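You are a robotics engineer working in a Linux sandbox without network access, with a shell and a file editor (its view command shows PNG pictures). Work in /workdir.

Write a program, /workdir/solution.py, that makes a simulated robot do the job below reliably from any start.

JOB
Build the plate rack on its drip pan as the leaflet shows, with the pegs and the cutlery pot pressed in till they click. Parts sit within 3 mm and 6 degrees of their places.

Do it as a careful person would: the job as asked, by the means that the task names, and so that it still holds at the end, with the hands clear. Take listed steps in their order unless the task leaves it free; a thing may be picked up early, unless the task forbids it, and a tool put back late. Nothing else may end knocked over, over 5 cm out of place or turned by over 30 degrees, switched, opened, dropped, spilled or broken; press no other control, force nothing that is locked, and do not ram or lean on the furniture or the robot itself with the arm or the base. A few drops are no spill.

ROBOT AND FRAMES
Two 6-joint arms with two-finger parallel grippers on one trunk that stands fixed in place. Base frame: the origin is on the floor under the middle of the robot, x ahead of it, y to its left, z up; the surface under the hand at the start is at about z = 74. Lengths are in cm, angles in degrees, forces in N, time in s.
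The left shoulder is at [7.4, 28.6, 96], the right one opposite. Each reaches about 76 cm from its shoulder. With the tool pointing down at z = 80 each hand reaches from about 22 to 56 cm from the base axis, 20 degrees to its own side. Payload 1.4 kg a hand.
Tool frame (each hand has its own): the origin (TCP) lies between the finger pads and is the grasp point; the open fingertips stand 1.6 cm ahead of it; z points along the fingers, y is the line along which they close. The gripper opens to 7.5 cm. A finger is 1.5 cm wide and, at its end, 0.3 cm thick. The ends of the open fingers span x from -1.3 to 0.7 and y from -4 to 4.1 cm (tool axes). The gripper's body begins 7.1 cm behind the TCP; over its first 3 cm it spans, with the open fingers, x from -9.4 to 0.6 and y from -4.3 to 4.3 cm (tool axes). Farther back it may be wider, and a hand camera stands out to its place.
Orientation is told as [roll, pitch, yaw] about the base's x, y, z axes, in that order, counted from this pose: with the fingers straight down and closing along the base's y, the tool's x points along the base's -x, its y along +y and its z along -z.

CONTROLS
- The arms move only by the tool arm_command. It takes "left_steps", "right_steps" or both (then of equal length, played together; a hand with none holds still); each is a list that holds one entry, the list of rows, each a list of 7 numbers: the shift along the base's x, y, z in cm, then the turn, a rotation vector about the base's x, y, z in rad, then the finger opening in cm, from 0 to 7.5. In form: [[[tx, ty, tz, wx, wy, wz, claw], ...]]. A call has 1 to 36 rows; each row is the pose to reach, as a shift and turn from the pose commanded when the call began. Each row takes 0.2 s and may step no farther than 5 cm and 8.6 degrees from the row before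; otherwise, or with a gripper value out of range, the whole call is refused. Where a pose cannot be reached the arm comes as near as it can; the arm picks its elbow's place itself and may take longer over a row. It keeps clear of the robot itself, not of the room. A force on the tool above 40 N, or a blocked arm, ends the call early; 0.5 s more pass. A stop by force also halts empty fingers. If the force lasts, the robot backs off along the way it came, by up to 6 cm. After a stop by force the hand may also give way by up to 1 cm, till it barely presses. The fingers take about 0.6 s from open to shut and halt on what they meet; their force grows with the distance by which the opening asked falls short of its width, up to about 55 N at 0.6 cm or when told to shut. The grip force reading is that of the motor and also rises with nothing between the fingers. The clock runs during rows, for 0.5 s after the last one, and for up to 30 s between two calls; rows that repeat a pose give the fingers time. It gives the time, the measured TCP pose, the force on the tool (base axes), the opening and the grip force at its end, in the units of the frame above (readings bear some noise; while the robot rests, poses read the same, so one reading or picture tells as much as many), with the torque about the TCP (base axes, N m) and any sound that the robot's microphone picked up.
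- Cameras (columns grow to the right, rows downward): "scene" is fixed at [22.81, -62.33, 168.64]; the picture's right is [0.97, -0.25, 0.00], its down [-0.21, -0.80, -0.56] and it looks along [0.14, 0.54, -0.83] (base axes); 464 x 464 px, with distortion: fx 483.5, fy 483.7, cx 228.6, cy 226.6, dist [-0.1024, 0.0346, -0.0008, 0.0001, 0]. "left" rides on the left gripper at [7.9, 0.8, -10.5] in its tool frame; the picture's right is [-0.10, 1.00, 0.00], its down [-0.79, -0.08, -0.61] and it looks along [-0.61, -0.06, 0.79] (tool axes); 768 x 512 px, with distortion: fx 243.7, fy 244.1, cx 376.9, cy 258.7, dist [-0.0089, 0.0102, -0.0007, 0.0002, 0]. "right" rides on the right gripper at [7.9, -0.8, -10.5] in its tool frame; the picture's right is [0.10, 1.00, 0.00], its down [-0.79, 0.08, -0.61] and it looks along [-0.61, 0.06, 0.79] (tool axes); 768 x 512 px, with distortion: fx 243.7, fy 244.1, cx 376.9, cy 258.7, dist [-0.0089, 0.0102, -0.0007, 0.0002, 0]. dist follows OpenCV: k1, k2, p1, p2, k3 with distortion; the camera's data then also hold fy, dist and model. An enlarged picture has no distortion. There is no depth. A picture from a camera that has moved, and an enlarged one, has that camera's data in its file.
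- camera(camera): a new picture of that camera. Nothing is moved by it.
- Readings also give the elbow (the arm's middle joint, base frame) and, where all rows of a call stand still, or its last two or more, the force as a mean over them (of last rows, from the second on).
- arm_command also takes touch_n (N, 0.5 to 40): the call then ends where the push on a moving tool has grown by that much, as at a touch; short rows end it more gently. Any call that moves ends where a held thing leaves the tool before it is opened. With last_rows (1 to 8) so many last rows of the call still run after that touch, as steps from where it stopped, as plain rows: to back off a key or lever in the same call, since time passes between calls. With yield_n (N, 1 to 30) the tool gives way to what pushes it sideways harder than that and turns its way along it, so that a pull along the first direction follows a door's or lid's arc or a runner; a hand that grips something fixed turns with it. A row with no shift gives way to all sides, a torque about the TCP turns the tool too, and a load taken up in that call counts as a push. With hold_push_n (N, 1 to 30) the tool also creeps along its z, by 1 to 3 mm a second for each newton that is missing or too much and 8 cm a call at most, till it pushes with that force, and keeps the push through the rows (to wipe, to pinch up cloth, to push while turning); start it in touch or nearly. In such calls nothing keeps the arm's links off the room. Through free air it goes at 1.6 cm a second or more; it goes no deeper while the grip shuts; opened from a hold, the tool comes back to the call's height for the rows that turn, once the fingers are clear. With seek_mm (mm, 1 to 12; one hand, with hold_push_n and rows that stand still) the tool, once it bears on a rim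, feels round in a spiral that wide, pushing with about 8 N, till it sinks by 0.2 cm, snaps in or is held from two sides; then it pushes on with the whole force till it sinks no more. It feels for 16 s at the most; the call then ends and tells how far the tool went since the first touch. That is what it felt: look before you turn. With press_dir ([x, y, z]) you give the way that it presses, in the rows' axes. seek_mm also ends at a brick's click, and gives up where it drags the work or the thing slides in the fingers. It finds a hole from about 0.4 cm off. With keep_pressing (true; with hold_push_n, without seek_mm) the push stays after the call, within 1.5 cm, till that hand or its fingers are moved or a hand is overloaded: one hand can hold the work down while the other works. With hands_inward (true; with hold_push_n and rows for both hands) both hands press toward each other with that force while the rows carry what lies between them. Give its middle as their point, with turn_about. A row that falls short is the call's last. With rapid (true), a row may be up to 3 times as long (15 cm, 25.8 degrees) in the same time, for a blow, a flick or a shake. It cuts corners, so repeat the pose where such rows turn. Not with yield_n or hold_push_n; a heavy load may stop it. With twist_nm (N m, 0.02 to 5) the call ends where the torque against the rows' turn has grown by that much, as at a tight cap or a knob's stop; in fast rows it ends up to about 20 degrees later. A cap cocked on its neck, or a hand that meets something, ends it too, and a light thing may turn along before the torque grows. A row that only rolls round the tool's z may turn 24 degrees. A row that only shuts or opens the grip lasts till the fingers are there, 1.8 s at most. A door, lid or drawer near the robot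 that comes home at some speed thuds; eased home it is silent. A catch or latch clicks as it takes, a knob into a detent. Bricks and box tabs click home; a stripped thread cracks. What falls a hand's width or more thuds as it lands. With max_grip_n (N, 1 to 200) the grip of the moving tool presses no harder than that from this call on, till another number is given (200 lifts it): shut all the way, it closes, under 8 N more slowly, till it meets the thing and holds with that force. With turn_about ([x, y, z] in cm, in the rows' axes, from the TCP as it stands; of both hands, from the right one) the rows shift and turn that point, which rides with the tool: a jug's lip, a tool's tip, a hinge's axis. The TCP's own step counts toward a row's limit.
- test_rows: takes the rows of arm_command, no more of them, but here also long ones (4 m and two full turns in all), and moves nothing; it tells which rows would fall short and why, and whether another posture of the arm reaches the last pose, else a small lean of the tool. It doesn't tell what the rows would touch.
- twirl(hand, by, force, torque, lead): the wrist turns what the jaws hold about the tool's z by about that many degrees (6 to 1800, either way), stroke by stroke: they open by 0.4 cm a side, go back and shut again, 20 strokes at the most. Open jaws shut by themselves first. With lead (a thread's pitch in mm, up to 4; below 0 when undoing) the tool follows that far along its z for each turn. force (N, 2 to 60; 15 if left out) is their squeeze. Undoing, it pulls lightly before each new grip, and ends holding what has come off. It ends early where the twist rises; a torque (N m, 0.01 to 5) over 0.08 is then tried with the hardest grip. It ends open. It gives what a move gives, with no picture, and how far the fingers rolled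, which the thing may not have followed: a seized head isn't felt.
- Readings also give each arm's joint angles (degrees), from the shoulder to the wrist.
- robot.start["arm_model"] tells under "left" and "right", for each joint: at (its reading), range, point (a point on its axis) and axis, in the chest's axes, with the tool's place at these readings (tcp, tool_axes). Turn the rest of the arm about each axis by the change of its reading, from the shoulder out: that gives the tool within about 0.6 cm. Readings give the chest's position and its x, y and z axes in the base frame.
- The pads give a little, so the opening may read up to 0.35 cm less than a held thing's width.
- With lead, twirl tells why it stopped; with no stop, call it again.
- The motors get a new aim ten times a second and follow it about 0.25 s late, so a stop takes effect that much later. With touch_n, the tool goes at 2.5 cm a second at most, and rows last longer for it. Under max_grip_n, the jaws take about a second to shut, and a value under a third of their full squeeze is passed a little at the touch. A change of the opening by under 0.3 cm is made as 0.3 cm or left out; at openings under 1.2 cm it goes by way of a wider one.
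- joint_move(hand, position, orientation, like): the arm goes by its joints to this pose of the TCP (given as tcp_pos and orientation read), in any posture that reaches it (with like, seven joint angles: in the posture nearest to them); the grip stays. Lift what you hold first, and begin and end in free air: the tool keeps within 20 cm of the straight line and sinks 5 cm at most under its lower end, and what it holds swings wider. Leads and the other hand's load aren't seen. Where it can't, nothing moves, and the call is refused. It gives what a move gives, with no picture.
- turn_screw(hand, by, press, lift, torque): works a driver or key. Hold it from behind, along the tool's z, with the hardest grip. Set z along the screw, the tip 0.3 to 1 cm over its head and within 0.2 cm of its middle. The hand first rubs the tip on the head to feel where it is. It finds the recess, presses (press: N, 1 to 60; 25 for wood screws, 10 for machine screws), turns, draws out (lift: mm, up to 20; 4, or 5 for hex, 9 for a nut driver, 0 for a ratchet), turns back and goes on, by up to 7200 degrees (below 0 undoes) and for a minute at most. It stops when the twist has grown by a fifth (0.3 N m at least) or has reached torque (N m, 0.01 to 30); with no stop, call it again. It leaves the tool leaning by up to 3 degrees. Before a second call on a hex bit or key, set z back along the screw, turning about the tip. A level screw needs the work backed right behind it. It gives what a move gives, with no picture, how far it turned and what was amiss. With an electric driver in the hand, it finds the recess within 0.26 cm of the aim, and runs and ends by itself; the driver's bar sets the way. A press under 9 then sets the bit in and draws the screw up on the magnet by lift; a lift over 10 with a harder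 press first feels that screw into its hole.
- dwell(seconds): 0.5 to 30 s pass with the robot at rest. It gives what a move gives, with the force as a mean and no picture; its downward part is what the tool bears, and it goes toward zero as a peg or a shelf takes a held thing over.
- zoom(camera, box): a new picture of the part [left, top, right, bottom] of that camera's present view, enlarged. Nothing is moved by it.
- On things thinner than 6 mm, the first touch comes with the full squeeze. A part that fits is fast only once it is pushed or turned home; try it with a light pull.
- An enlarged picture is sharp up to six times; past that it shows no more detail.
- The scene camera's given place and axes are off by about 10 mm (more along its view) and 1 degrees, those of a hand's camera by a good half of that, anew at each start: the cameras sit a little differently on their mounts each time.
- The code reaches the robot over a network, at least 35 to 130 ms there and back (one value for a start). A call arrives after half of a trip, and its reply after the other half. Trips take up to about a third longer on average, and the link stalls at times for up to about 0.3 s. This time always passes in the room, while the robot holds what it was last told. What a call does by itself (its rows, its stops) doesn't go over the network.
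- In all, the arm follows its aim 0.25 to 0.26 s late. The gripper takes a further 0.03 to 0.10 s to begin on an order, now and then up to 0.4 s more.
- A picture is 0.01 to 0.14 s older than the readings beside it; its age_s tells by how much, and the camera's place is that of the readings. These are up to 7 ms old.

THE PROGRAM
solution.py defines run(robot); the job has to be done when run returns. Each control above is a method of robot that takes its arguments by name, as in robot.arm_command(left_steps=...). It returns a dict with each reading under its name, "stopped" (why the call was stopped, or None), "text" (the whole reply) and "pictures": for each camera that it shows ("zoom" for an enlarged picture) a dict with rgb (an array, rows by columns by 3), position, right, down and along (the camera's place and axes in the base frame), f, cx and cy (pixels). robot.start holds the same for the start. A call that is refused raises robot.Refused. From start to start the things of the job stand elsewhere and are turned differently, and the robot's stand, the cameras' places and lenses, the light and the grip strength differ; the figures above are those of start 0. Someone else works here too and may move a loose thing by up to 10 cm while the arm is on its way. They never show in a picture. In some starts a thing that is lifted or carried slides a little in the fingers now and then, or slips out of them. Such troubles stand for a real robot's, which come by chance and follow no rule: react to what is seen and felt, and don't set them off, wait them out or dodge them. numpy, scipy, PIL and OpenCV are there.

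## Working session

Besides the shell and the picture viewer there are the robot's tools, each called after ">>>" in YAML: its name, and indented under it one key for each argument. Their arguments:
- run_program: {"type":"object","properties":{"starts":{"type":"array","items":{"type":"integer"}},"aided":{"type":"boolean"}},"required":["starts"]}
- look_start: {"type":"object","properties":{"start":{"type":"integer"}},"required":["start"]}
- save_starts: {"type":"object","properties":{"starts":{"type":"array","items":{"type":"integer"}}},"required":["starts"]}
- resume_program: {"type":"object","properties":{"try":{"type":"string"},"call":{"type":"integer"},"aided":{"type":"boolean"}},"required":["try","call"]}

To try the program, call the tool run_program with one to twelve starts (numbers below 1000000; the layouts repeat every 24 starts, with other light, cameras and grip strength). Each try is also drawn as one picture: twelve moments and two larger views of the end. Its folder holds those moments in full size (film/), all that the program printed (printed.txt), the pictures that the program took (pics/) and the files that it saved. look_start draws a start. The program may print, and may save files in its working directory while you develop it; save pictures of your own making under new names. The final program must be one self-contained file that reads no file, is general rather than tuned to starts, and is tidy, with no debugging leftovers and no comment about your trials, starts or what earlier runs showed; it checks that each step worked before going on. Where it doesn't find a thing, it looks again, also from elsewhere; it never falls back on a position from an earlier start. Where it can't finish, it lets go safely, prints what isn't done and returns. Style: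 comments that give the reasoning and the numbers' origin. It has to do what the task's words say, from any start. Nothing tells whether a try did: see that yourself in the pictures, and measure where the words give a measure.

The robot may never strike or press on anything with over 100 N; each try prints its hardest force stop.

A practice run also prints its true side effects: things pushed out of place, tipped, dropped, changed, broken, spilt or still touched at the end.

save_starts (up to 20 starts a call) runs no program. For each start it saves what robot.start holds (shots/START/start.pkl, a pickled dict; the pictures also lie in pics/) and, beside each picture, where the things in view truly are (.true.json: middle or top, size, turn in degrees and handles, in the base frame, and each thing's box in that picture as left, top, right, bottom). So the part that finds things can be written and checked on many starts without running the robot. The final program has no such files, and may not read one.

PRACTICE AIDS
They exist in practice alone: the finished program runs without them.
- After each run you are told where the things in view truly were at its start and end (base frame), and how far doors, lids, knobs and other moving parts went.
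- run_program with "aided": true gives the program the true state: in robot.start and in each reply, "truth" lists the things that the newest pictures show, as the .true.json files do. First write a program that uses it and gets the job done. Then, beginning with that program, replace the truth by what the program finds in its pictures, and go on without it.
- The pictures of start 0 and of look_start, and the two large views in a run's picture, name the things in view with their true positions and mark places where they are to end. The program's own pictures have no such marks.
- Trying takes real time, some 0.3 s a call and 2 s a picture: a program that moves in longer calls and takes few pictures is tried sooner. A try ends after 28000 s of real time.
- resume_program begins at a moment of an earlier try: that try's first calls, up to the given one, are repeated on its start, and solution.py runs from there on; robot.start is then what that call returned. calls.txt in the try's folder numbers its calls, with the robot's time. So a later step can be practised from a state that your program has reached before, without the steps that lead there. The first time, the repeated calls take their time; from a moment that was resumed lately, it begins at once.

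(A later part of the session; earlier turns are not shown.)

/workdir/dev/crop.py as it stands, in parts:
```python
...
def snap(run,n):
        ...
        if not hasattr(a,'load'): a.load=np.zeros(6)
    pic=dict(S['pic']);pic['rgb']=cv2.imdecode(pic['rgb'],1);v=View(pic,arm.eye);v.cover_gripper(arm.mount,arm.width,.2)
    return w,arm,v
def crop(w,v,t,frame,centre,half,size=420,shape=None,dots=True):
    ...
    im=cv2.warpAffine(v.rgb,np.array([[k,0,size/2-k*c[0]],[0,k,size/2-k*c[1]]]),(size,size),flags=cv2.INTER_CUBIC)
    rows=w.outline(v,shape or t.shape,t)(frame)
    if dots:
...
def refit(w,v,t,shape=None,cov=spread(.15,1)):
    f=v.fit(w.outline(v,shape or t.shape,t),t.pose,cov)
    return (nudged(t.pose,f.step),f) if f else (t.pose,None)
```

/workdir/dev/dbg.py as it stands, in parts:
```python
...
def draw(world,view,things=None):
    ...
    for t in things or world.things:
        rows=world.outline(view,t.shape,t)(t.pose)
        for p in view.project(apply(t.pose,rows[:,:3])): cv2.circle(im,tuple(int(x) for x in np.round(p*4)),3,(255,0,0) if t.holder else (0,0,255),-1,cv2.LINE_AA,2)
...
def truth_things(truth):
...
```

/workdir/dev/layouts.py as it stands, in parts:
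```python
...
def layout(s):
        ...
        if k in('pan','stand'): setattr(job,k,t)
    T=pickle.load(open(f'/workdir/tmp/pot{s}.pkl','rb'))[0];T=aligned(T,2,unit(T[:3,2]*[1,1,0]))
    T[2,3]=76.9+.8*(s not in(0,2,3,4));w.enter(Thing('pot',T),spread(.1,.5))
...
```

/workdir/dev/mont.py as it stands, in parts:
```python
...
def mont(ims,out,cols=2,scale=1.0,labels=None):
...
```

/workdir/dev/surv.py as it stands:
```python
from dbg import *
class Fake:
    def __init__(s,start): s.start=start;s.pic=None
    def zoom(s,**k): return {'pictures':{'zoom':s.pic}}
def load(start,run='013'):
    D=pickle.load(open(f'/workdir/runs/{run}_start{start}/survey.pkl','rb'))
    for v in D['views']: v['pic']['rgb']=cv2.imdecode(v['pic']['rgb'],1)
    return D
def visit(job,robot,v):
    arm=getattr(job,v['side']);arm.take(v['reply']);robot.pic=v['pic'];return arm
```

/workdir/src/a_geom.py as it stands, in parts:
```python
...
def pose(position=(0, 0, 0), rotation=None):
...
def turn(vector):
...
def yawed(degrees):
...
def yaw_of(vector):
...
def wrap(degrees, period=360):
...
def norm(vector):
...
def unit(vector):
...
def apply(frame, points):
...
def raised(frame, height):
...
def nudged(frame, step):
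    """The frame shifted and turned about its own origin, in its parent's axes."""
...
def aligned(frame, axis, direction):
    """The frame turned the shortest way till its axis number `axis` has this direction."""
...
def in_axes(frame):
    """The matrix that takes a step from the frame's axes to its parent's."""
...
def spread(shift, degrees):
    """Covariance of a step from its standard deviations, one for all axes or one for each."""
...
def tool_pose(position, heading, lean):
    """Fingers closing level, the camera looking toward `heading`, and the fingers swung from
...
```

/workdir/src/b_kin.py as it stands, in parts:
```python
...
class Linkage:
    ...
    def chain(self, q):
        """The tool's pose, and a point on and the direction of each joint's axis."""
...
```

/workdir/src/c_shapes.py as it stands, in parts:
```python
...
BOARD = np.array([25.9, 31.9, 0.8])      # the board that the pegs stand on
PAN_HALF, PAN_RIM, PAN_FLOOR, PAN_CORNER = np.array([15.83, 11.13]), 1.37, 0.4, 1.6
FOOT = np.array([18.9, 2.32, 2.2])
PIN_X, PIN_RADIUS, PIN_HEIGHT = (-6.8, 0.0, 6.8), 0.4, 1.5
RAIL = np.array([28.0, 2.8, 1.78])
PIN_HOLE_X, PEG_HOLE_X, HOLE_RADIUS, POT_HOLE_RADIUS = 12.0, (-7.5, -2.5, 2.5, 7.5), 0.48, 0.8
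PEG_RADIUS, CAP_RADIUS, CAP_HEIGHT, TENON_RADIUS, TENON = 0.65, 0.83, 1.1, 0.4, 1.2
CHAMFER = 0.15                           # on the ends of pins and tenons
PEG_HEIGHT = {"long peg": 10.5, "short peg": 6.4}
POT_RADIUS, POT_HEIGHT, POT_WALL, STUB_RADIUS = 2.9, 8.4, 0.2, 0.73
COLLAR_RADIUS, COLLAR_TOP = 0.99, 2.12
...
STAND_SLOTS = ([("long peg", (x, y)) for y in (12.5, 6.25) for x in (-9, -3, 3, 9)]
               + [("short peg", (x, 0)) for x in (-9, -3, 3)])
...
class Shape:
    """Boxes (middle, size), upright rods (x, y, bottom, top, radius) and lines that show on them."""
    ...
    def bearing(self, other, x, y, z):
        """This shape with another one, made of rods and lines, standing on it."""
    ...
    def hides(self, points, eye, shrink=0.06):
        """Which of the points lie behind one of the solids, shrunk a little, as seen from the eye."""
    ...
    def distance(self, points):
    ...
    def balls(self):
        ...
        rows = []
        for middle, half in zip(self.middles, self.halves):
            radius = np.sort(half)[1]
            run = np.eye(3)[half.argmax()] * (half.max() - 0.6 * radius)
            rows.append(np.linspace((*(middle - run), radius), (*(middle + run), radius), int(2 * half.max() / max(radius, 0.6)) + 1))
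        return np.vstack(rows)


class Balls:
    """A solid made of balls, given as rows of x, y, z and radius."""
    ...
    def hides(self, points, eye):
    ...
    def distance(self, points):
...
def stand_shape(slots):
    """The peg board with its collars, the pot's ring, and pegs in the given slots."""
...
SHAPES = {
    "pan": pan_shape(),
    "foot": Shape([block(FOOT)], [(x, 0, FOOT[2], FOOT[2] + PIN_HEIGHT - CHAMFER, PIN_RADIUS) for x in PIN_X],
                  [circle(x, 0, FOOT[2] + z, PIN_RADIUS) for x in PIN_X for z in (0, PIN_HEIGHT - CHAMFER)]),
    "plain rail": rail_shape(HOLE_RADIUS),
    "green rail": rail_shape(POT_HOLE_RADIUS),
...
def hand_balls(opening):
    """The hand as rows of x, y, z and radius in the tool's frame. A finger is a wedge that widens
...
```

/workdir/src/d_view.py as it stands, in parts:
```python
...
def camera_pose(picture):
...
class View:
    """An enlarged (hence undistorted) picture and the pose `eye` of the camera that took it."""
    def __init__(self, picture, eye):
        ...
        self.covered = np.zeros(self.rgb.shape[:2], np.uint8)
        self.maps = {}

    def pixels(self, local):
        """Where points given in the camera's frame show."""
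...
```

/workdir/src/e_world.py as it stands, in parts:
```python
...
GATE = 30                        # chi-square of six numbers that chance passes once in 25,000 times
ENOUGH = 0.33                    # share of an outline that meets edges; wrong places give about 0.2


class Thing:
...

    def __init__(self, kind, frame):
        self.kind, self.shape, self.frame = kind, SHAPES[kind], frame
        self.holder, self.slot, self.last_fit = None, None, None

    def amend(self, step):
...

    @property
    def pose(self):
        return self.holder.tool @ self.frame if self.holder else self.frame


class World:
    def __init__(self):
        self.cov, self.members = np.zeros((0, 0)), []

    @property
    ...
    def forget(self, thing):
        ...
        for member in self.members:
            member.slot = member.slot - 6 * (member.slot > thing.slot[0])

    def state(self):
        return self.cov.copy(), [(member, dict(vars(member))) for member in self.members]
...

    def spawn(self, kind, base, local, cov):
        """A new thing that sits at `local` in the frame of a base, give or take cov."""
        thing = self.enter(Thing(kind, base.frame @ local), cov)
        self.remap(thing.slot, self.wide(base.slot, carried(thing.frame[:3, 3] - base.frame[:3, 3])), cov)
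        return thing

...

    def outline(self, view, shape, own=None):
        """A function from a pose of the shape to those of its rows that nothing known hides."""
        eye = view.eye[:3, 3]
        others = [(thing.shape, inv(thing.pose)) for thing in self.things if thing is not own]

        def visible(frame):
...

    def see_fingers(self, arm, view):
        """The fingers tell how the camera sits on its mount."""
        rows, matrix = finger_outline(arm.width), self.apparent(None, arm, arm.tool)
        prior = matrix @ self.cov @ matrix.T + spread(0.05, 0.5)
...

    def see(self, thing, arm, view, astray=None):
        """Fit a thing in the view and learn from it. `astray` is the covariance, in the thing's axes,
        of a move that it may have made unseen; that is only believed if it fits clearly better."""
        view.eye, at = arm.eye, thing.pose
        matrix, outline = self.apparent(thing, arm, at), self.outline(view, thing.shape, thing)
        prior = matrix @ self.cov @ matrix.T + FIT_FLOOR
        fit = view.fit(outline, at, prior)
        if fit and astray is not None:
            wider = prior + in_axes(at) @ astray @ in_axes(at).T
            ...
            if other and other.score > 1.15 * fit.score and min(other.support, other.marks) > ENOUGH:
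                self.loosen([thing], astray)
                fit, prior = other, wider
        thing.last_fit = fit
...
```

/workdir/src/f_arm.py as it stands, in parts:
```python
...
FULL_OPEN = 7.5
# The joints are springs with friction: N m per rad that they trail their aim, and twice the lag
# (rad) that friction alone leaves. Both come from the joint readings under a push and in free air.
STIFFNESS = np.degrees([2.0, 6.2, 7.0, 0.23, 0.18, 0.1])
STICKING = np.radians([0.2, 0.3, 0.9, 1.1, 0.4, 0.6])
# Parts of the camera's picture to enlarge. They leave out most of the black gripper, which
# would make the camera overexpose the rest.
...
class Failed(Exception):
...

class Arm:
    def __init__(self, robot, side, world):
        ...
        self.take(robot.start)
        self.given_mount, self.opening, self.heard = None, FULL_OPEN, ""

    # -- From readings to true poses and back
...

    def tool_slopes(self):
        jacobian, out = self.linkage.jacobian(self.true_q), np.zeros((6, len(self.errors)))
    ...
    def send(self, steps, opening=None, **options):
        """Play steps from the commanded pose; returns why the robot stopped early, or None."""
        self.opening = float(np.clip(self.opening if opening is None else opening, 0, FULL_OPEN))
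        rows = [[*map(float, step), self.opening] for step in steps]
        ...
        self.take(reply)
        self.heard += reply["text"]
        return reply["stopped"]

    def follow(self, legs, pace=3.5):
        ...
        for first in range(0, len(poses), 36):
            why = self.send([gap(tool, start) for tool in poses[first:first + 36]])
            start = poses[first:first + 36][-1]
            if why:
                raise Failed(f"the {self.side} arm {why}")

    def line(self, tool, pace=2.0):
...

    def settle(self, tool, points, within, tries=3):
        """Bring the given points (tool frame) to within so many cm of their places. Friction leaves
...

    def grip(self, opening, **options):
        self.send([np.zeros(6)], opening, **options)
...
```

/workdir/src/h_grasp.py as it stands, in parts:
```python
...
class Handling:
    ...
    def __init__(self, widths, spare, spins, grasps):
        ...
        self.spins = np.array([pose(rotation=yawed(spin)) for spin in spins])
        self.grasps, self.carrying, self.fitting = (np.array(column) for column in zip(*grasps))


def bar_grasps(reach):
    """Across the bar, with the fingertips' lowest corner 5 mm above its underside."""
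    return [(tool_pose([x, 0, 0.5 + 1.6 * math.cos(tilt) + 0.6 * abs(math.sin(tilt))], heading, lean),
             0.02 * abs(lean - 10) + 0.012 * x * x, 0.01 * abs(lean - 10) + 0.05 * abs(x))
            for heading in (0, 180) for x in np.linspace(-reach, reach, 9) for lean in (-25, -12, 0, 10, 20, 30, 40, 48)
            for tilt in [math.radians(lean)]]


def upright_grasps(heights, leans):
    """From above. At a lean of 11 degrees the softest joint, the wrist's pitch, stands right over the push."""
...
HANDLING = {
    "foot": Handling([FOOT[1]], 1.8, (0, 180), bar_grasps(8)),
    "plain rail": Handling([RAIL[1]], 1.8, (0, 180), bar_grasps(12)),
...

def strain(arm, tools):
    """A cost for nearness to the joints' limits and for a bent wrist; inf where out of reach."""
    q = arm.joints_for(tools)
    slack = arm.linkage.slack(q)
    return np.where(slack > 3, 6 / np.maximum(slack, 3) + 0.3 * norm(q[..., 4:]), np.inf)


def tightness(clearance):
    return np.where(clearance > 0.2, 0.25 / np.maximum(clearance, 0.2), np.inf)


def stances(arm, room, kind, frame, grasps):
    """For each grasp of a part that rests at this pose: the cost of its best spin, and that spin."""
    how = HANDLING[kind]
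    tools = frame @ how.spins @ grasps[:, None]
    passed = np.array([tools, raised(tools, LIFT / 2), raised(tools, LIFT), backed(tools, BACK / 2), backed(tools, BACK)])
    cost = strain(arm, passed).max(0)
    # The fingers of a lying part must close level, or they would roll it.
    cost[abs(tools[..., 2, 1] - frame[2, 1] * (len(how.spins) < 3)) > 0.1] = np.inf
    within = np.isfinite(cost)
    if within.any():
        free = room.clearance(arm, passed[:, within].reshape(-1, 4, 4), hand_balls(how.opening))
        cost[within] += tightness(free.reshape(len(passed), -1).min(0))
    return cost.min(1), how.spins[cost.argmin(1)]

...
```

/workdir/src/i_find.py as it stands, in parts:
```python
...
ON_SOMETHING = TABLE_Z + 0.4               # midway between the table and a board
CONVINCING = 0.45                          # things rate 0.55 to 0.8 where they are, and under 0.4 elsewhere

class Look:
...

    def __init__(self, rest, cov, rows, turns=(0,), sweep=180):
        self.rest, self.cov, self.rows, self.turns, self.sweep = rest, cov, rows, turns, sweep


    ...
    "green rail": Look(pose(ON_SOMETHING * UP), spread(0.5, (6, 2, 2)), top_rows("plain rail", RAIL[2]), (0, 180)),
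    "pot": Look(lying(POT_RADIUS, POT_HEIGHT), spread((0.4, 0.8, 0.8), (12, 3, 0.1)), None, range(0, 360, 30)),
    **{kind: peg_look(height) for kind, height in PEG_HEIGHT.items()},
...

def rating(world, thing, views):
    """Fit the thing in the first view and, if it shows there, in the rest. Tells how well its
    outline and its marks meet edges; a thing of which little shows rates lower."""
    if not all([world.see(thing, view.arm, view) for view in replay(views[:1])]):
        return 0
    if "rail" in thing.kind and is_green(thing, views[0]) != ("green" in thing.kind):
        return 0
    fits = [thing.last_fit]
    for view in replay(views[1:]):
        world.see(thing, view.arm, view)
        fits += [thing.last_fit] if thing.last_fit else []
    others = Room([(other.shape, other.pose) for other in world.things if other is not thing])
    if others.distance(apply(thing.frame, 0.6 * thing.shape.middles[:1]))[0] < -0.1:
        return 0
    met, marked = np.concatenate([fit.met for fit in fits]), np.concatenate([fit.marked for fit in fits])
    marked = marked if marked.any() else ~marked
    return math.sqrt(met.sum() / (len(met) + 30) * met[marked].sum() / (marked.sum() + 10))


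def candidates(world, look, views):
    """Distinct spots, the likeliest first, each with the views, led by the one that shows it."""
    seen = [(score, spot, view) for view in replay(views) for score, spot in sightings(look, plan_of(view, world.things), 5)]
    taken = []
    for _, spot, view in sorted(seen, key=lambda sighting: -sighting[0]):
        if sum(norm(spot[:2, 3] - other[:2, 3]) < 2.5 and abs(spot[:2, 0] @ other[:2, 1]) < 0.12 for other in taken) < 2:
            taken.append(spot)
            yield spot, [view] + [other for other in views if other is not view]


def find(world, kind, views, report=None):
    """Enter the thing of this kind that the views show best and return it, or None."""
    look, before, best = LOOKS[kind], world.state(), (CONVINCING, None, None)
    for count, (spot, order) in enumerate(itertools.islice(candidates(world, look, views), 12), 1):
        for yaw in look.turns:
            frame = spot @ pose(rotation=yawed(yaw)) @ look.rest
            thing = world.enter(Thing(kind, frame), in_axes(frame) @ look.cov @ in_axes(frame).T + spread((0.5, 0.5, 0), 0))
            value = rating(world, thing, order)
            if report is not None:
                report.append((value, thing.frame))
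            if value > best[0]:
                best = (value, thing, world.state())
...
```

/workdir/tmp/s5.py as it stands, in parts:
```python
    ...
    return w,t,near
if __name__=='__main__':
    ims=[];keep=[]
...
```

View /workdir/start0/pics/000_scene.png

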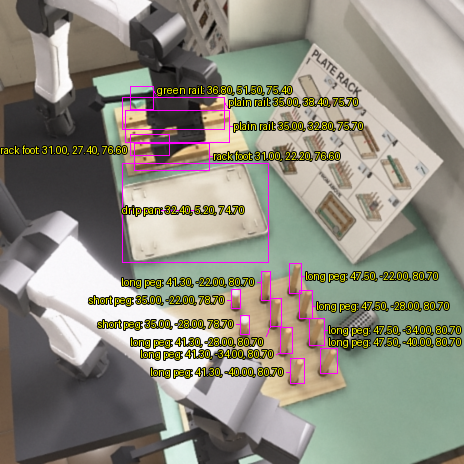

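```bash
cd /workdir && python - <<'E'
import sys;sys.path.insert(0,'dev')
from mont import *
fs=sorted(glob.glob('runs/003_start0/pics/00*_zoom.png'))+sorted(glob.glob('runs/004_start0/pics/0*_zoom.png'))
mont([cv2.resize(cv2.imread(f)[:,:,::-1],(240,200)) for f in fs],'tmp/a.png',5,1,[f[5:8]+f[-12:-9] for f in fs])
E
```

```text
(no output)
```

View /workdir/tmp/a.png

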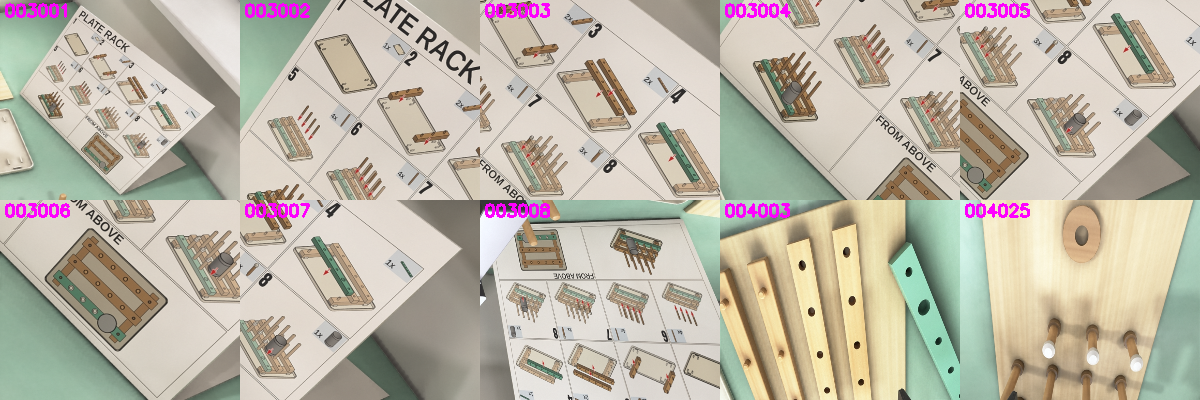

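```bash
cd /workdir && cat > tmp/s10.py <<'E'
import sys;sys.path.insert(0,'/workdir/dev')
from surv import *
ims=[]
for s in range(12):
    D=load(s);st=[T for k,T,_ in truth_things(D['truth']) if k=='stand'][0]@pose((0,20,0),turn([-.38,0,0]))
    x,z=np.meshgrid(np.linspace(-57,-3,400),np.linspace(30,-3,250));P=apply(st,np.dstack([x,0*x+4,z]));best=None
    for v in D['views']:
        V=View(v['pic'],camera_pose(v['pic']));px=V.project(P);sc=V.shows(px[120:,100:300]).mean()/norm(V.eye[:3,3]-P[200,200])
        if best is None or sc>best[0]: best=(sc,V.sample(px,V.rgb))
    ims.append(best[1])
mont(ims,'/workdir/tmp/a.png',4,1,list(range(12)))
E
python tmp/s10.py
```

```text
(no output)
```

View /workdir/tmp/a.png

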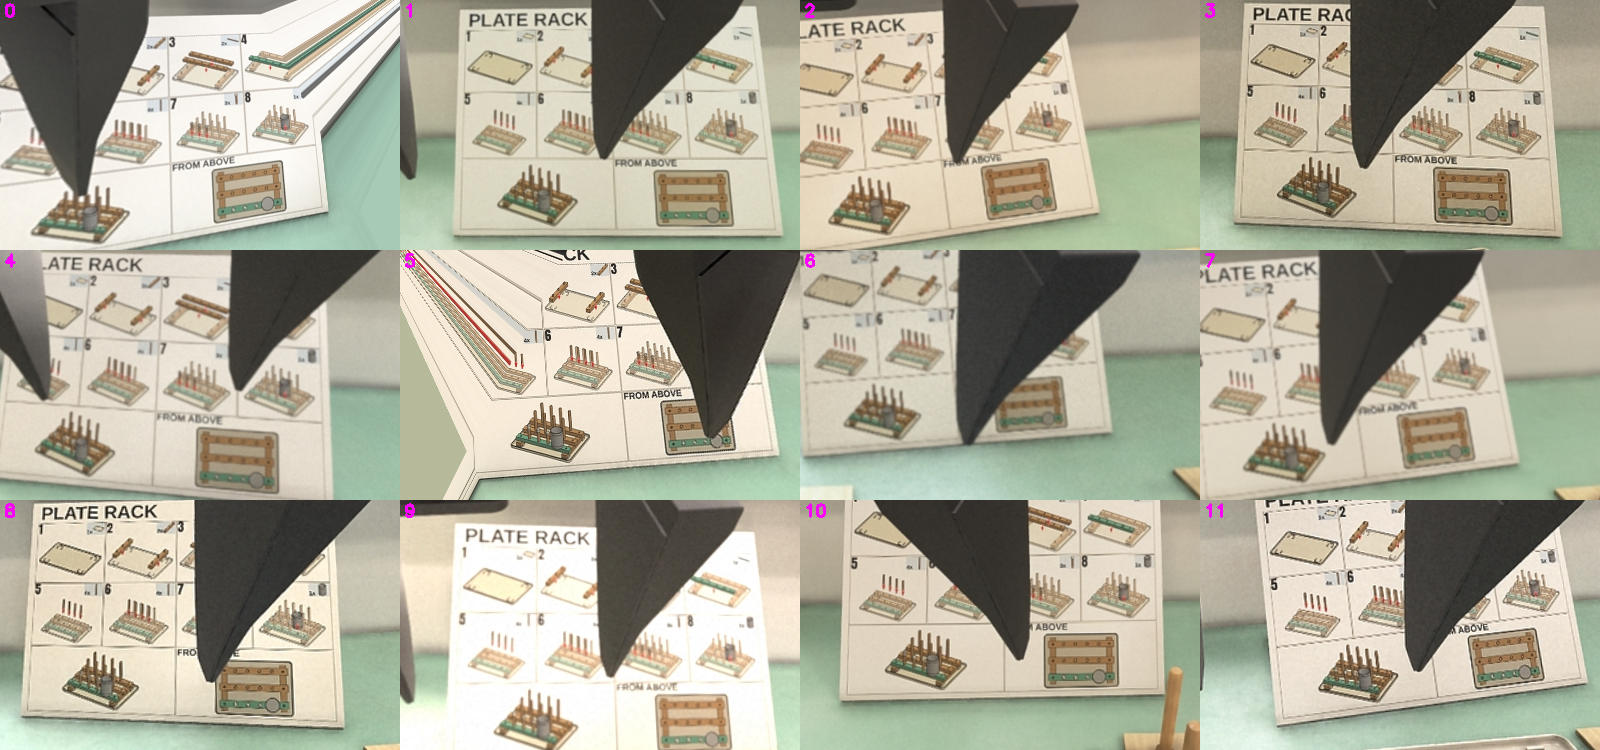

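```bash
cd /workdir && python - <<'E'
def sub(p,*pairs):
    s=open(p).read()
    for a,b in pairs:
        assert s.count(a)==1,(p,a,s.count(a))
        s=s.replace(a,b)
    open(p,'w').write(s)
sub('src/c_shapes.py',
('''        for middle, half in zip(self.middles, self.halves):
            radius = np.sort(half)[1]
            run = np.eye(3)[half.argmax()] * (half.max() - 0.6 * radius)
            rows.append(np.linspace((*(middle - run), radius), (*(middle + run), radius), int(2 * half.max() / max(radius, 0.6)) + 1))
''','''        for middle, half in zip(self.middles, self.halves):
            radius = np.sort(half)[1]
            run = np.eye(3)[half.argmax()] * (half.max() - 0.6 * radius)
            count = int(2 * half.max() / max(radius, 0.6)) + 1 if half.min() > 0.2 else 0
            rows.append(np.linspace((*(middle - run), radius), (*(middle + run), radius), count))
'''))
sub('src/e_world.py',
('''    def __init__(self, kind, frame):
        self.kind, self.shape, self.frame = kind, SHAPES[kind], frame
        self.holder, self.slot, self.last_fit = None, None, None
''','''    def __init__(self, kind, frame=None):
        self.kind, self.shape, self.frame = kind, SHAPES[kind], frame
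        self.holder, self.slot, self.last_fit, self.riders = None, None, None, []
'''),
('''            member.slot = member.slot - 6 * (member.slot > thing.slot[0])
''','''            member.slot = member.slot - 6 * (member.slot > thing.slot[0])
        thing.frame, thing.holder = thing.pose, None
'''),
('''    def spawn(self, kind, base, local, cov):
        """A new thing that sits at `local` in the frame of a base, give or take cov."""
        thing = self.enter(Thing(kind, base.frame @ local), cov)
''','''    def spawn(self, thing, base, local, cov):
        """Enter a thing that sits at `local` in the frame of a base, give or take cov."""
        thing.frame = base.frame @ local
        self.enter(thing, cov)
'''),
('''    def outline(self, view, shape, own=None):
        """A function from a pose of the shape to those of its rows that nothing known hides."""
        eye = view.eye[:3, 3]
        others = [(thing.shape, inv(thing.pose)) for thing in self.things if thing is not own]
''','''    def outline(self, view, thing):
        """A function from a pose of the thing to those of its rows that nothing known hides."""
        eye, shape = view.eye[:3, 3], thing.shape
        others = [(other.shape, inv(other.pose)) for other in self.members if other not in (thing, view.arm)]
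'''),
('''    def see_fingers(self, arm, view):
        """The fingers tell how the camera sits on its mount."""
        rows, matrix''','''    def see_fingers(self, view):
        """The fingers tell how the camera sits on its mount."""
        arm = view.arm
        rows, matrix'''),
('''    def see(self, thing, arm, view, astray=None):''','''    def see(self, thing, view, astray=None):'''),
('''        view.eye, at = arm.eye, thing.pose
        matrix, outline = self.apparent(thing, arm, at), self.outline(view, thing.shape, thing)
''','''        view.eye, at = view.arm.eye, thing.pose
        matrix, outline = self.apparent(thing, view.arm, at), self.outline(view, thing)
'''),
('''        if fit and astray is not None:''','''        if fit and astray is not None and min(fit.support, fit.marks) < CLEAR:'''),
('''                self.loosen([thing], astray)
''','''                self.loosen([thing, *thing.riders], astray)
'''),
('''wrong places give about 0.2
''','''wrong places give about 0.2
CLEAR = 0.7                      # a share that no other place will better
'''))
sub('src/f_arm.py',
('''# The joints are springs with friction: N m per rad that they trail their aim, and twice the lag
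# (rad) that friction alone leaves. Both come from the joint readings under a push and in free air.
STIFFNESS = np.degrees([2.0, 6.2, 7.0, 0.23, 0.18, 0.1])
STICKING = np.radians([0.2, 0.3, 0.9, 1.1, 0.4, 0.6])
''','''# The joints are springs: N m per rad that they trail their aim, from the readings under a push.
STIFFNESS = np.degrees([2.0, 6.2, 7.0, 0.23, 0.18, 0.1])
'''),
('''        self.given_mount, self.opening, self.heard = None, FULL_OPEN, ""
''','''        self.given_mount, self.opening, self.aim, self.clicks = None, FULL_OPEN, self.read, 0
'''),
('''    def tool_slopes(self):''','''    @property
    def pose(self):
        return self.tool

    @property
    def shape(self):
        return Balls(hand_balls(self.width))

    def tool_slopes(self):'''),
('''        """Play steps from the commanded pose; returns why the robot stopped early, or None."""
''','''        """Play steps from the commanded pose."""
'''),
('''        self.heard += reply["text"]
        return reply["stopped"]
''','''        self.aim = nudged(self.aim, steps[-1])
        self.clicks += any("heard" in line and ("snap" in line or "click" in line) for line in reply["text"].splitlines())
        if reply["stopped"]:
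            raise Failed(f"the {self.side} arm stopped: {reply['stopped']}")
'''),
('''            why = self.send([gap(tool, start) for tool in poses[first:first + 36]])
            start = poses[first:first + 36][-1]
            if why:
                raise Failed(f"the {self.side} arm {why}")
''','''            self.send([gap(tool, start) for tool in poses[first:first + 36]])
            start = poses[first:first + 36][-1]
'''))
s=open('src/f_arm.py').read()
a=s.index('    def settle(');b=s.index('    def grip(')
s=s[:a]+'''    def creep(self, step):
        """A short step, slowly, and a rest."""
        count = 2 + int(max(norm(step[:3]) / 0.5, norm(step[3:]) / 0.05))
        self.send([step * part for part in [*np.linspace(0, 1, count + 1)[1:], 1]])

    def settle(self, tool, points, within, tries=3):
        """Bring the given points (tool frame) to within so many cm of their places. Friction leaves
        the joints short of their aim, so the aim is shifted by what is still missing."""
        for _ in range(tries):
            if norm(apply(tool, points) - apply(self.tool, points)).max() < within:
                return
            self.creep(gap(self.linkage.chain(self.joints_for(tool))[0], self.read))

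    def push(self, tool, force, through):
        """Move the aim to where the springs of the joints hold the tool at its true pose against an
        upward force on the line through a point. The aim must have been read off in free air."""
        _, points, axes = self.linkage.chain(self.q)
        self.load = (np.cross(through - points, force * UP) * axes).sum(-1) / 100
        self.creep(gap(self.linkage.chain(self.joints_for(tool) - self.load / STIFFNESS)[0], self.aim))

'''+s[b:]
open('src/f_arm.py','w').write(s)

s=open('src/i_find.py').read()
a=s.index('def rating(')
s=s[:a]+'''def rating(world, thing, views):
    """Fit the thing in the first view and, if it shows there, in the rest. Tells how well its
    outline and its marks meet edges; a thing of which little shows rates lower."""
    if not all([world.see(thing, view) for view in replay(views[:1])]):
        return 0
    if "rail" in thing.kind and is_green(thing, views[0]) != ("green" in thing.kind):
        return 0
    fits = [thing.last_fit]
    for view in replay(views[1:]):
        world.see(thing, view)
        fits += [thing.last_fit] if thing.last_fit else []
    others = Room([(other.shape, other.pose) for other in world.things if other is not thing])
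    if others.distance(apply(thing.frame, 0.6 * thing.shape.middles[:1]))[0] < -0.1:
        return 0
    met, marked = np.concatenate([fit.met for fit in fits]), np.concatenate([fit.marked for fit in fits])
    marked = marked if marked.any() else ~marked
    return math.sqrt(met.sum() / (len(met) + 30) * met[marked].sum() / (marked.sum() + 10))


def candidates(world, look, views):
    """Distinct spots, the likeliest first, each with the view that showed it and the three nearest others."""
    seen = [(score, spot, view) for view in replay(views) for score, spot in sightings(look, plan_of(view, world.things), 5)]
    taken = []
    for score, spot, view in sorted(seen, key=lambda sighting: -sighting[0]):
        if score > look.least and sum(norm(spot[:2, 3] - other[:2, 3]) < 2.5 and abs(spot[:2, 0] @ other[:2, 1]) < 0.12 for other in taken) < 2:
            taken.append(spot)
            middle = spot[:3, 3] + PLAN_LEVEL * UP
            others = [other for other in views if other is not view and other.shows(other.project(middle), 20)]
            yield spot, [view] + sorted(others, key=lambda other: norm(other.eye[:3, 3] - middle))[:3]


def find(world, thing, views, report=None):
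    """Enter the thing where the views show its kind best; tells whether they do show it."""
    look, before, best = LOOKS[thing.kind], world.state(), (CONVINCING, None, views)
    for count, (spot, order) in enumerate(itertools.islice(candidates(world, look, views), 12), 1):
        for yaw in look.turns:
            thing.frame = frame = spot @ pose(rotation=yawed(yaw)) @ look.rest
            world.enter(thing, in_axes(frame) @ look.cov @ in_axes(frame).T + spread((0.5, 0.5, 0), 0))
            value = rating(world, thing, order)
            if report is not None:
                report.append((value, thing.frame))
            if value > best[0]:
                best = (value, world.state(), order)
            world.revert(before)
        if best[1] and count * len(look.turns) >= 6:
            break
    world.revert(best[1] or before)
    for view in replay([view for view in views if view not in best[2]]):
        world.see(thing, view)
    return best[1] is not None
'''
s=s.replace('''    def __init__(self, rest, cov, rows, turns=(0,), sweep=180):
        self.rest, self.cov, self.rows, self.turns, self.sweep = rest, cov, rows, turns, sweep
''','''    def __init__(self, rest, cov, rows, turns=(0,), sweep=180, least=0.3):
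        self.rest, self.cov, self.rows, self.turns, self.sweep, self.least = rest, cov, rows, turns, sweep, least
''')
s=s.replace("None, range(0, 360, 30)),","None, range(0, 360, 20), least=0.07),")
s=s.replace("CONVINCING = 0.45 ","CONVINCING = 0.40 ")
open('src/i_find.py','w').write(s)
sub('src/d_view.py',('''        self.maps = {}

''','''        self.maps, self.arm, self.q = {}, None, None

'''))
sub('dev/dbg.py',("world.outline(view,t.shape,t)","world.outline(view,t)"))
sub('dev/crop.py',("rows=w.outline(v,shape or t.shape,t)(frame)","rows=w.outline(v,t)(frame)"),("f=v.fit(w.outline(v,shape or t.shape,t),t.pose,cov)","f=v.fit(w.outline(v,t),t.pose,cov)"),("v=View(pic,arm.eye);","v=View(pic,arm.eye);v.arm=arm;v.q=arm.q;"))
E
cat > src/j_job.py <<'E'


# ---------------------------------------------------------------------------------------------
# The two arms at the table: looking, travelling, taking and passing things
# ---------------------------------------------------------------------------------------------

LEAFLET = Shape(plain=[((-30, 5, 16), (54, 10, 34))])  # with room for its spread, in a frame that leans back
LEAFLET_AT = pose((0, 20, 0), turn([-0.38, 0, 0]))     # from the peg stand
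CHEST = Shape(plain=[((0, 0, 84.5), (28, 90, 11))])
# Moves that may have gone unseen: of a part between the pads (tool axes), and of one that lies about.
SLIDE = spread((0.6, 0.05, 0.6), (0.5, 5, 0.5))
SHOVE = spread((1.2, 1.2, 0.05), (0.3, 0.3, 5))
# Places to look from, mirrored for the two arms: degrees inward about the shoulder, radius, height,
# lean, and degrees that the camera glances inward. Each spot of the table shows from two or more.
STATIONS = [(45, 30, 93, 20, -30), (40, 35, 101, 25, 20), (35, 27, 100, 12, 0), (15, 35, 101, 25, -25),
            (5, 27, 100, 12, 0), (-15, 35, 101, 25, 25), (-40, 35, 101, 25, 0)]


def between_pads(thing, cov):
    """A covariance in the axes of the tool that holds the thing, put into the thing's own."""
    return in_axes(thing.frame).T @ cov @ in_axes(thing.frame)


class Bench:
    def __init__(self, robot):
        self.world = World()
        self.arms = [Arm(robot, side, self.world) for side in ("left", "right")]
        self.pan, self.stand = Thing("pan"), Thing("stand")
        self.kit = [self.pan, self.stand] + [Thing(kind) for kind in ("green rail", "plain rail", "plain rail", "foot", "foot", "pot")]
        self.view = None

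    def other(self, arm):
        return self.arms[arm is self.arms[0]]

    def held(self, arm):
        return next((thing for thing in self.world.things if thing.holder is arm), None)

    def room(self, *solids, without=None):
        """All that stands on the table, and any further solids."""
        solids += tuple((thing.shape, thing.frame) for thing in self.world.things if not thing.holder and thing is not without)
        leaflet = [(LEAFLET, self.stand.frame @ LEAFLET_AT)] if self.stand.frame is not None else []
        return Room([*solids, *leaflet, (CHEST, pose())])

    def surroundings(self, arm):
        """The room with the other arm in it, and the balls of this hand and its load."""
        other, load, balls = self.other(arm), self.held(arm), hand_balls(max(arm.width, arm.opening))
        if load:
            own = load.shape.balls()
            balls = np.r_[balls, np.c_[apply(load.frame, own[:, :3]), own[:, 3]]]
        return self.room(arm_solid(other, other.tool, other.width)), balls

    def travel(self, arm, goal, pace=3.5):
        room, balls = self.surroundings(arm)
        arm.follow(room.route(arm, goal, balls), pace)

    def first_free(self, arm, tools, wanted):
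        """The first of the tool poses that is in reach and has the wanted clearance, or None."""
        (room, balls), tools = self.surroundings(arm), np.array(tools)
        good = np.isfinite(strain(arm, tools)) & (room.clearance(arm, tools, balls) > wanted)
        return tools[good.argmax()] if good.any() else None

    def park(self, arm):
        way = math.copysign(55, arm.linkage.base[1])
        goal = tool_pose(arm.linkage.base + yawed(way) @ [27, 0, 3], way, 10)
        if norm(gap(goal, arm.tool)) > 6:
            self.travel(arm, goal)

    # -- Looking

    def look(self, arm, box, watched=(), fingers=False):
        """Take a picture and learn from all that shows in it; returns what did. The fixtures come
        first, as they tell where the camera is. The watched things may have been moved a little."""
        self.view = view = arm.picture(box)
        if fingers:
            self.world.see_fingers(view)
        view.cover_gripper(arm.mount, arm.width, 0.2)
        load, astray = self.held(arm), {thing: SHOVE for thing in watched}
        if load:
            self.world.loosen([load], spread(0.015, 0.1))
            astray[load] = between_pads(load, SLIDE)
        order = sorted(self.world.things, key=lambda thing: (thing not in (self.pan, self.stand), thing is load))
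        seen = [thing for thing in order if thing.holder in (None, arm) and self.world.see(thing, view, astray.get(thing))]
        view.eye = arm.eye
        return seen

    def confirm(self, arm, box, *things):
        """Look, and give up on the places of those of the things that don't show."""
        seen = self.look(arm, box, things)
        missing = [thing for thing in things if thing not in seen]
        if missing:
            raise Missing(missing)

    def survey(self):
        views = []
        for arm in self.arms:
            self.park(self.other(arm))
            inward, first = -math.copysign(1, arm.linkage.base[1]), arm.given_mount is None
            arm.opening = arm.opening if self.held(arm) else FULL_OPEN
            for count, (azimuth, radius, z, lean, glance) in enumerate(STATIONS):
                x, y, _ = arm.linkage.base + yawed(inward * azimuth) @ [radius, 0, 0]
                tool = self.first_free(arm, [tool_pose([x, y, z], inward * (azimuth + glance), lean)], 2.5)
                if tool is not None:
                    self.travel(arm, tool)
                    self.look(arm, WIDE, fingers=first and count < 3)
                    views.append(self.view)
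        return views

    # -- Taking and passing

    def close_on(self, arm, thing, grasp):
        """From back along the fingers, go in by sight and shut them on the thing."""
        how = HANDLING[thing.kind]
        arm.opening = how.opening
        self.travel(arm, backed(thing.frame @ grasp, BACK))
        self.confirm(arm, WIDE, thing)
        arm.settle(backed(thing.frame @ grasp, BACK), [(0, 0, BACK)], 0.4)
        arm.line(thing.frame @ grasp)
        self.confirm(arm, CLOSE, thing)
        arm.settle(thing.frame @ grasp, [(0, 0, 0)], 0.12)
        arm.grip(0)
        if not how.fills(arm.width):
            raise Missing([thing])

    def take(self, arm, thing):
        """The thing now rides with the hand. The pads have centred it and squared it to themselves."""
        self.world.hand_over(thing, arm)
        self.world.loosen([thing], between_pads(thing, spread((0.08, 0.3, 0.08), (2, 0.7, 2))))

    def pick(self, arm, thing, grasp):
        self.park(self.other(arm))
        self.close_on(arm, thing, grasp)
        self.take(arm, thing)
        arm.line(raised(arm.tool, LIFT))
        self.confirm(arm, CLOSE, thing)

    def pass_over(self, thing, meeting, grasp):
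        giver, taker = thing.holder, self.other(thing.holder)
        self.travel(giver, meeting)
        self.confirm(giver, CLOSE, thing)
        self.world.hand_over(thing, None)
        try:
            self.close_on(taker, thing, grasp)
        except Failed:
            self.world.hand_over(thing, giver)
            raise
        self.take(taker, thing)
        giver.grip(HANDLING[thing.kind].opening)
        giver.line(backed(giver.tool, BACK))
        self.park(giver)
        self.confirm(taker, CLOSE, thing)

    def onward(self, giver, kind, grasp, finish, again):
        """The best way to pass a part to the other hand, and if need be and `again` back once more,
        given each arm's cost to finish with each grasp: its cost, meeting pose and the taker's grasp."""
        how, taker = HANDLING[kind], self.other(giver)
        cost, meetings = takeovers(giver, taker, kind, grasp)
        least, rest = cost.min((0, 2)), finish[taker].copy()
        if again and np.isinf(least + rest).all():
            for k in np.argsort(least)[:min(8, np.isfinite(least).sum())]:
                rest[k] = self.onward(taker, kind, how.grasps[k], finish, False)[0]
        cost += rest[:, None]
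        for m, k, s in zip(*np.unravel_index(np.argsort(cost, None)[:min(30, np.isfinite(cost).sum())], cost.shape)):
            frame, theirs = meetings[m] @ inv(grasp), how.spins[s] @ how.grasps[k]
            tools = np.array([frame @ theirs, backed(frame @ theirs, BACK), meetings[m], backed(meetings[m], BACK)])
            room, hand = self.room(arm_solid(giver, meetings[m], how.opening)), hand_balls(how.opening)
            if (room.clearance(taker, tools[:2], hand).min() > 0.3 and self.room().clearance(giver, tools[2:], hand).min() > 2
                    and self.room().distance(np.r_[riding(tools[0], hand), apply(frame, SHAPES[kind].balls()[:, :3])]).min() > 4):
                return cost[m, k, s], meetings[m], theirs
        return np.inf, None, None
E
cat > src/k_rack.py <<'E'


# ---------------------------------------------------------------------------------------------
# Building the rack
# ---------------------------------------------------------------------------------------------

HOVER = 0.45                                  # cm over the mouth at which a part is lined up
FORCES = (6, 10, 14, 17, 20, 24, 28, 32)      # N; the task gives 6 to 30 for a push fit
# Offsets (cm, along and across the view) for further tries at a hole; its chamfer catches 1.5 mm.
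TRIES = [(0, 0), (0, 0), (0.17, 0), (-0.17, 0), (0, 0.17), (0, -0.17)]


class Place:
    """Where a part belongs, as a pose in the pan's frame, and the places that it rests on. It meets
    the mouth of its pocket or hole at `mouth` cm over its seat, with the given points of its own."""

    def __init__(self, name, kind, local, bases=()):
        self.name, self.kind, self.local, self.bases, self.thing = name, kind, local, bases, None
        self.pressed = len(bases) == 1
        self.mouth, self.points, self.within = [(LUG_HEIGHT, [(-8, 0, 0), (8, 0, 0)], 0.1), (TENON, [(0, 0, -TENON)], 0.06),
                                                (PIN_HEIGHT, [(-PIN_HOLE_X, 0, 0), (PIN_HOLE_X, 0, 0)], 0.1)][len(bases)]


def leaflet_places(pan, stand):
    """The leaflet's steps 2 to 8 in order. In a row the far pegs go first, so none is reached over."""
    feet = [Place(f"{side} foot", "foot", pose((x, 0, PAN_FLOOR), yawed(90)))
            for side, x in (("left", -PIN_HOLE_X), ("right", PIN_HOLE_X))]
    rails = [Place(f"{row} rail", kind, pose((0, y, PAN_FLOOR + FOOT[2])), feet)
             for row, kind, y in zip(("back", "middle", "front"), ("plain rail", "plain rail", "green rail"), PIN_X[::-1])]
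    pressed = []
    for rail, kind, holes in zip(rails + rails[2:], ("long peg", "long peg", "short peg", "pot"),
                                 (PEG_HOLE_X, PEG_HOLE_X, PEG_HOLE_X[:3], PEG_HOLE_X[3:])):
        row = [Place(f"{kind} in hole {PEG_HOLE_X.index(x) + 1} of the {rail.name}", kind, rail.local @ pose((x, 0, RAIL[2])), [rail])
               for x in holes]
        pressed += sorted(row, key=lambda place: -norm((pan @ place.local)[:3, 3] - stand))
    return feet + rails + pressed


class Job(Bench):
    def __init__(self, robot):
        super().__init__(robot)
        self.slots, self.places = list(STAND_SLOTS), []

    # -- Where things are and where they go

    def gather(self):
        """Look the table over till all things whose places are unknown are found."""
        for _ in range(3):
            lost = [thing for thing in self.kit if thing not in self.world.things and thing not in self.pan.riders]
            if not lost:
                return
            views = self.survey()
            for thing in lost:
                before = thing.frame
                if find(self.world, thing, views) and thing is self.pan:
                    self.orient_pan(before)

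    def orient_pan(self, before):
        """The pan looks the same both ways round. The green rail goes on the side of the arm that
        fetches the short pegs, or stays where it is, and what was built rides along."""
        ways = [self.pan.frame, self.pan.frame @ pose(rotation=yawed(180))]
        holes = [(x, PIN_X[0], 0) for x in PEG_HOLE_X[:3]]
        self.pan.frame = min(ways, key=lambda way: -way[:3, 0] @ before[:3, 0] if self.pan.riders
                             else norm(apply(way, holes) - self.arms[1].linkage.base).max())
        for rider in self.pan.riders:
            self.world.spawn(rider, self.pan, inv(before) @ rider.frame, spread((0.12, 0.12, 0.02), 0.4))

    def goal(self, place, height=0.0):
        """The pose for a part at this height over its seat, going by the parts that it rests on."""
        asked = [base.thing.frame @ inv(base.local) @ place.local for base in place.bases] or [self.pan.frame @ place.local]
        frame = asked[0]
        if len(asked) == 2:
            left, right = (apply(frame, point) for frame, point in zip(asked, place.points))
            frame = pose((left + right) / 2, yawed(yaw_of(right - left)))
        return raised(aligned(frame, 2, UP), height)

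    def offsets(self, place, thing):
        return apply(thing.pose, place.points) - apply(self.goal(place), place.points)

    # -- Getting a part into a hand that can fit it

    def finishing(self, place, grasps=None, without=None):
        """For each arm, the cost of fitting a part with each grasp."""
        how = HANDLING[place.kind]
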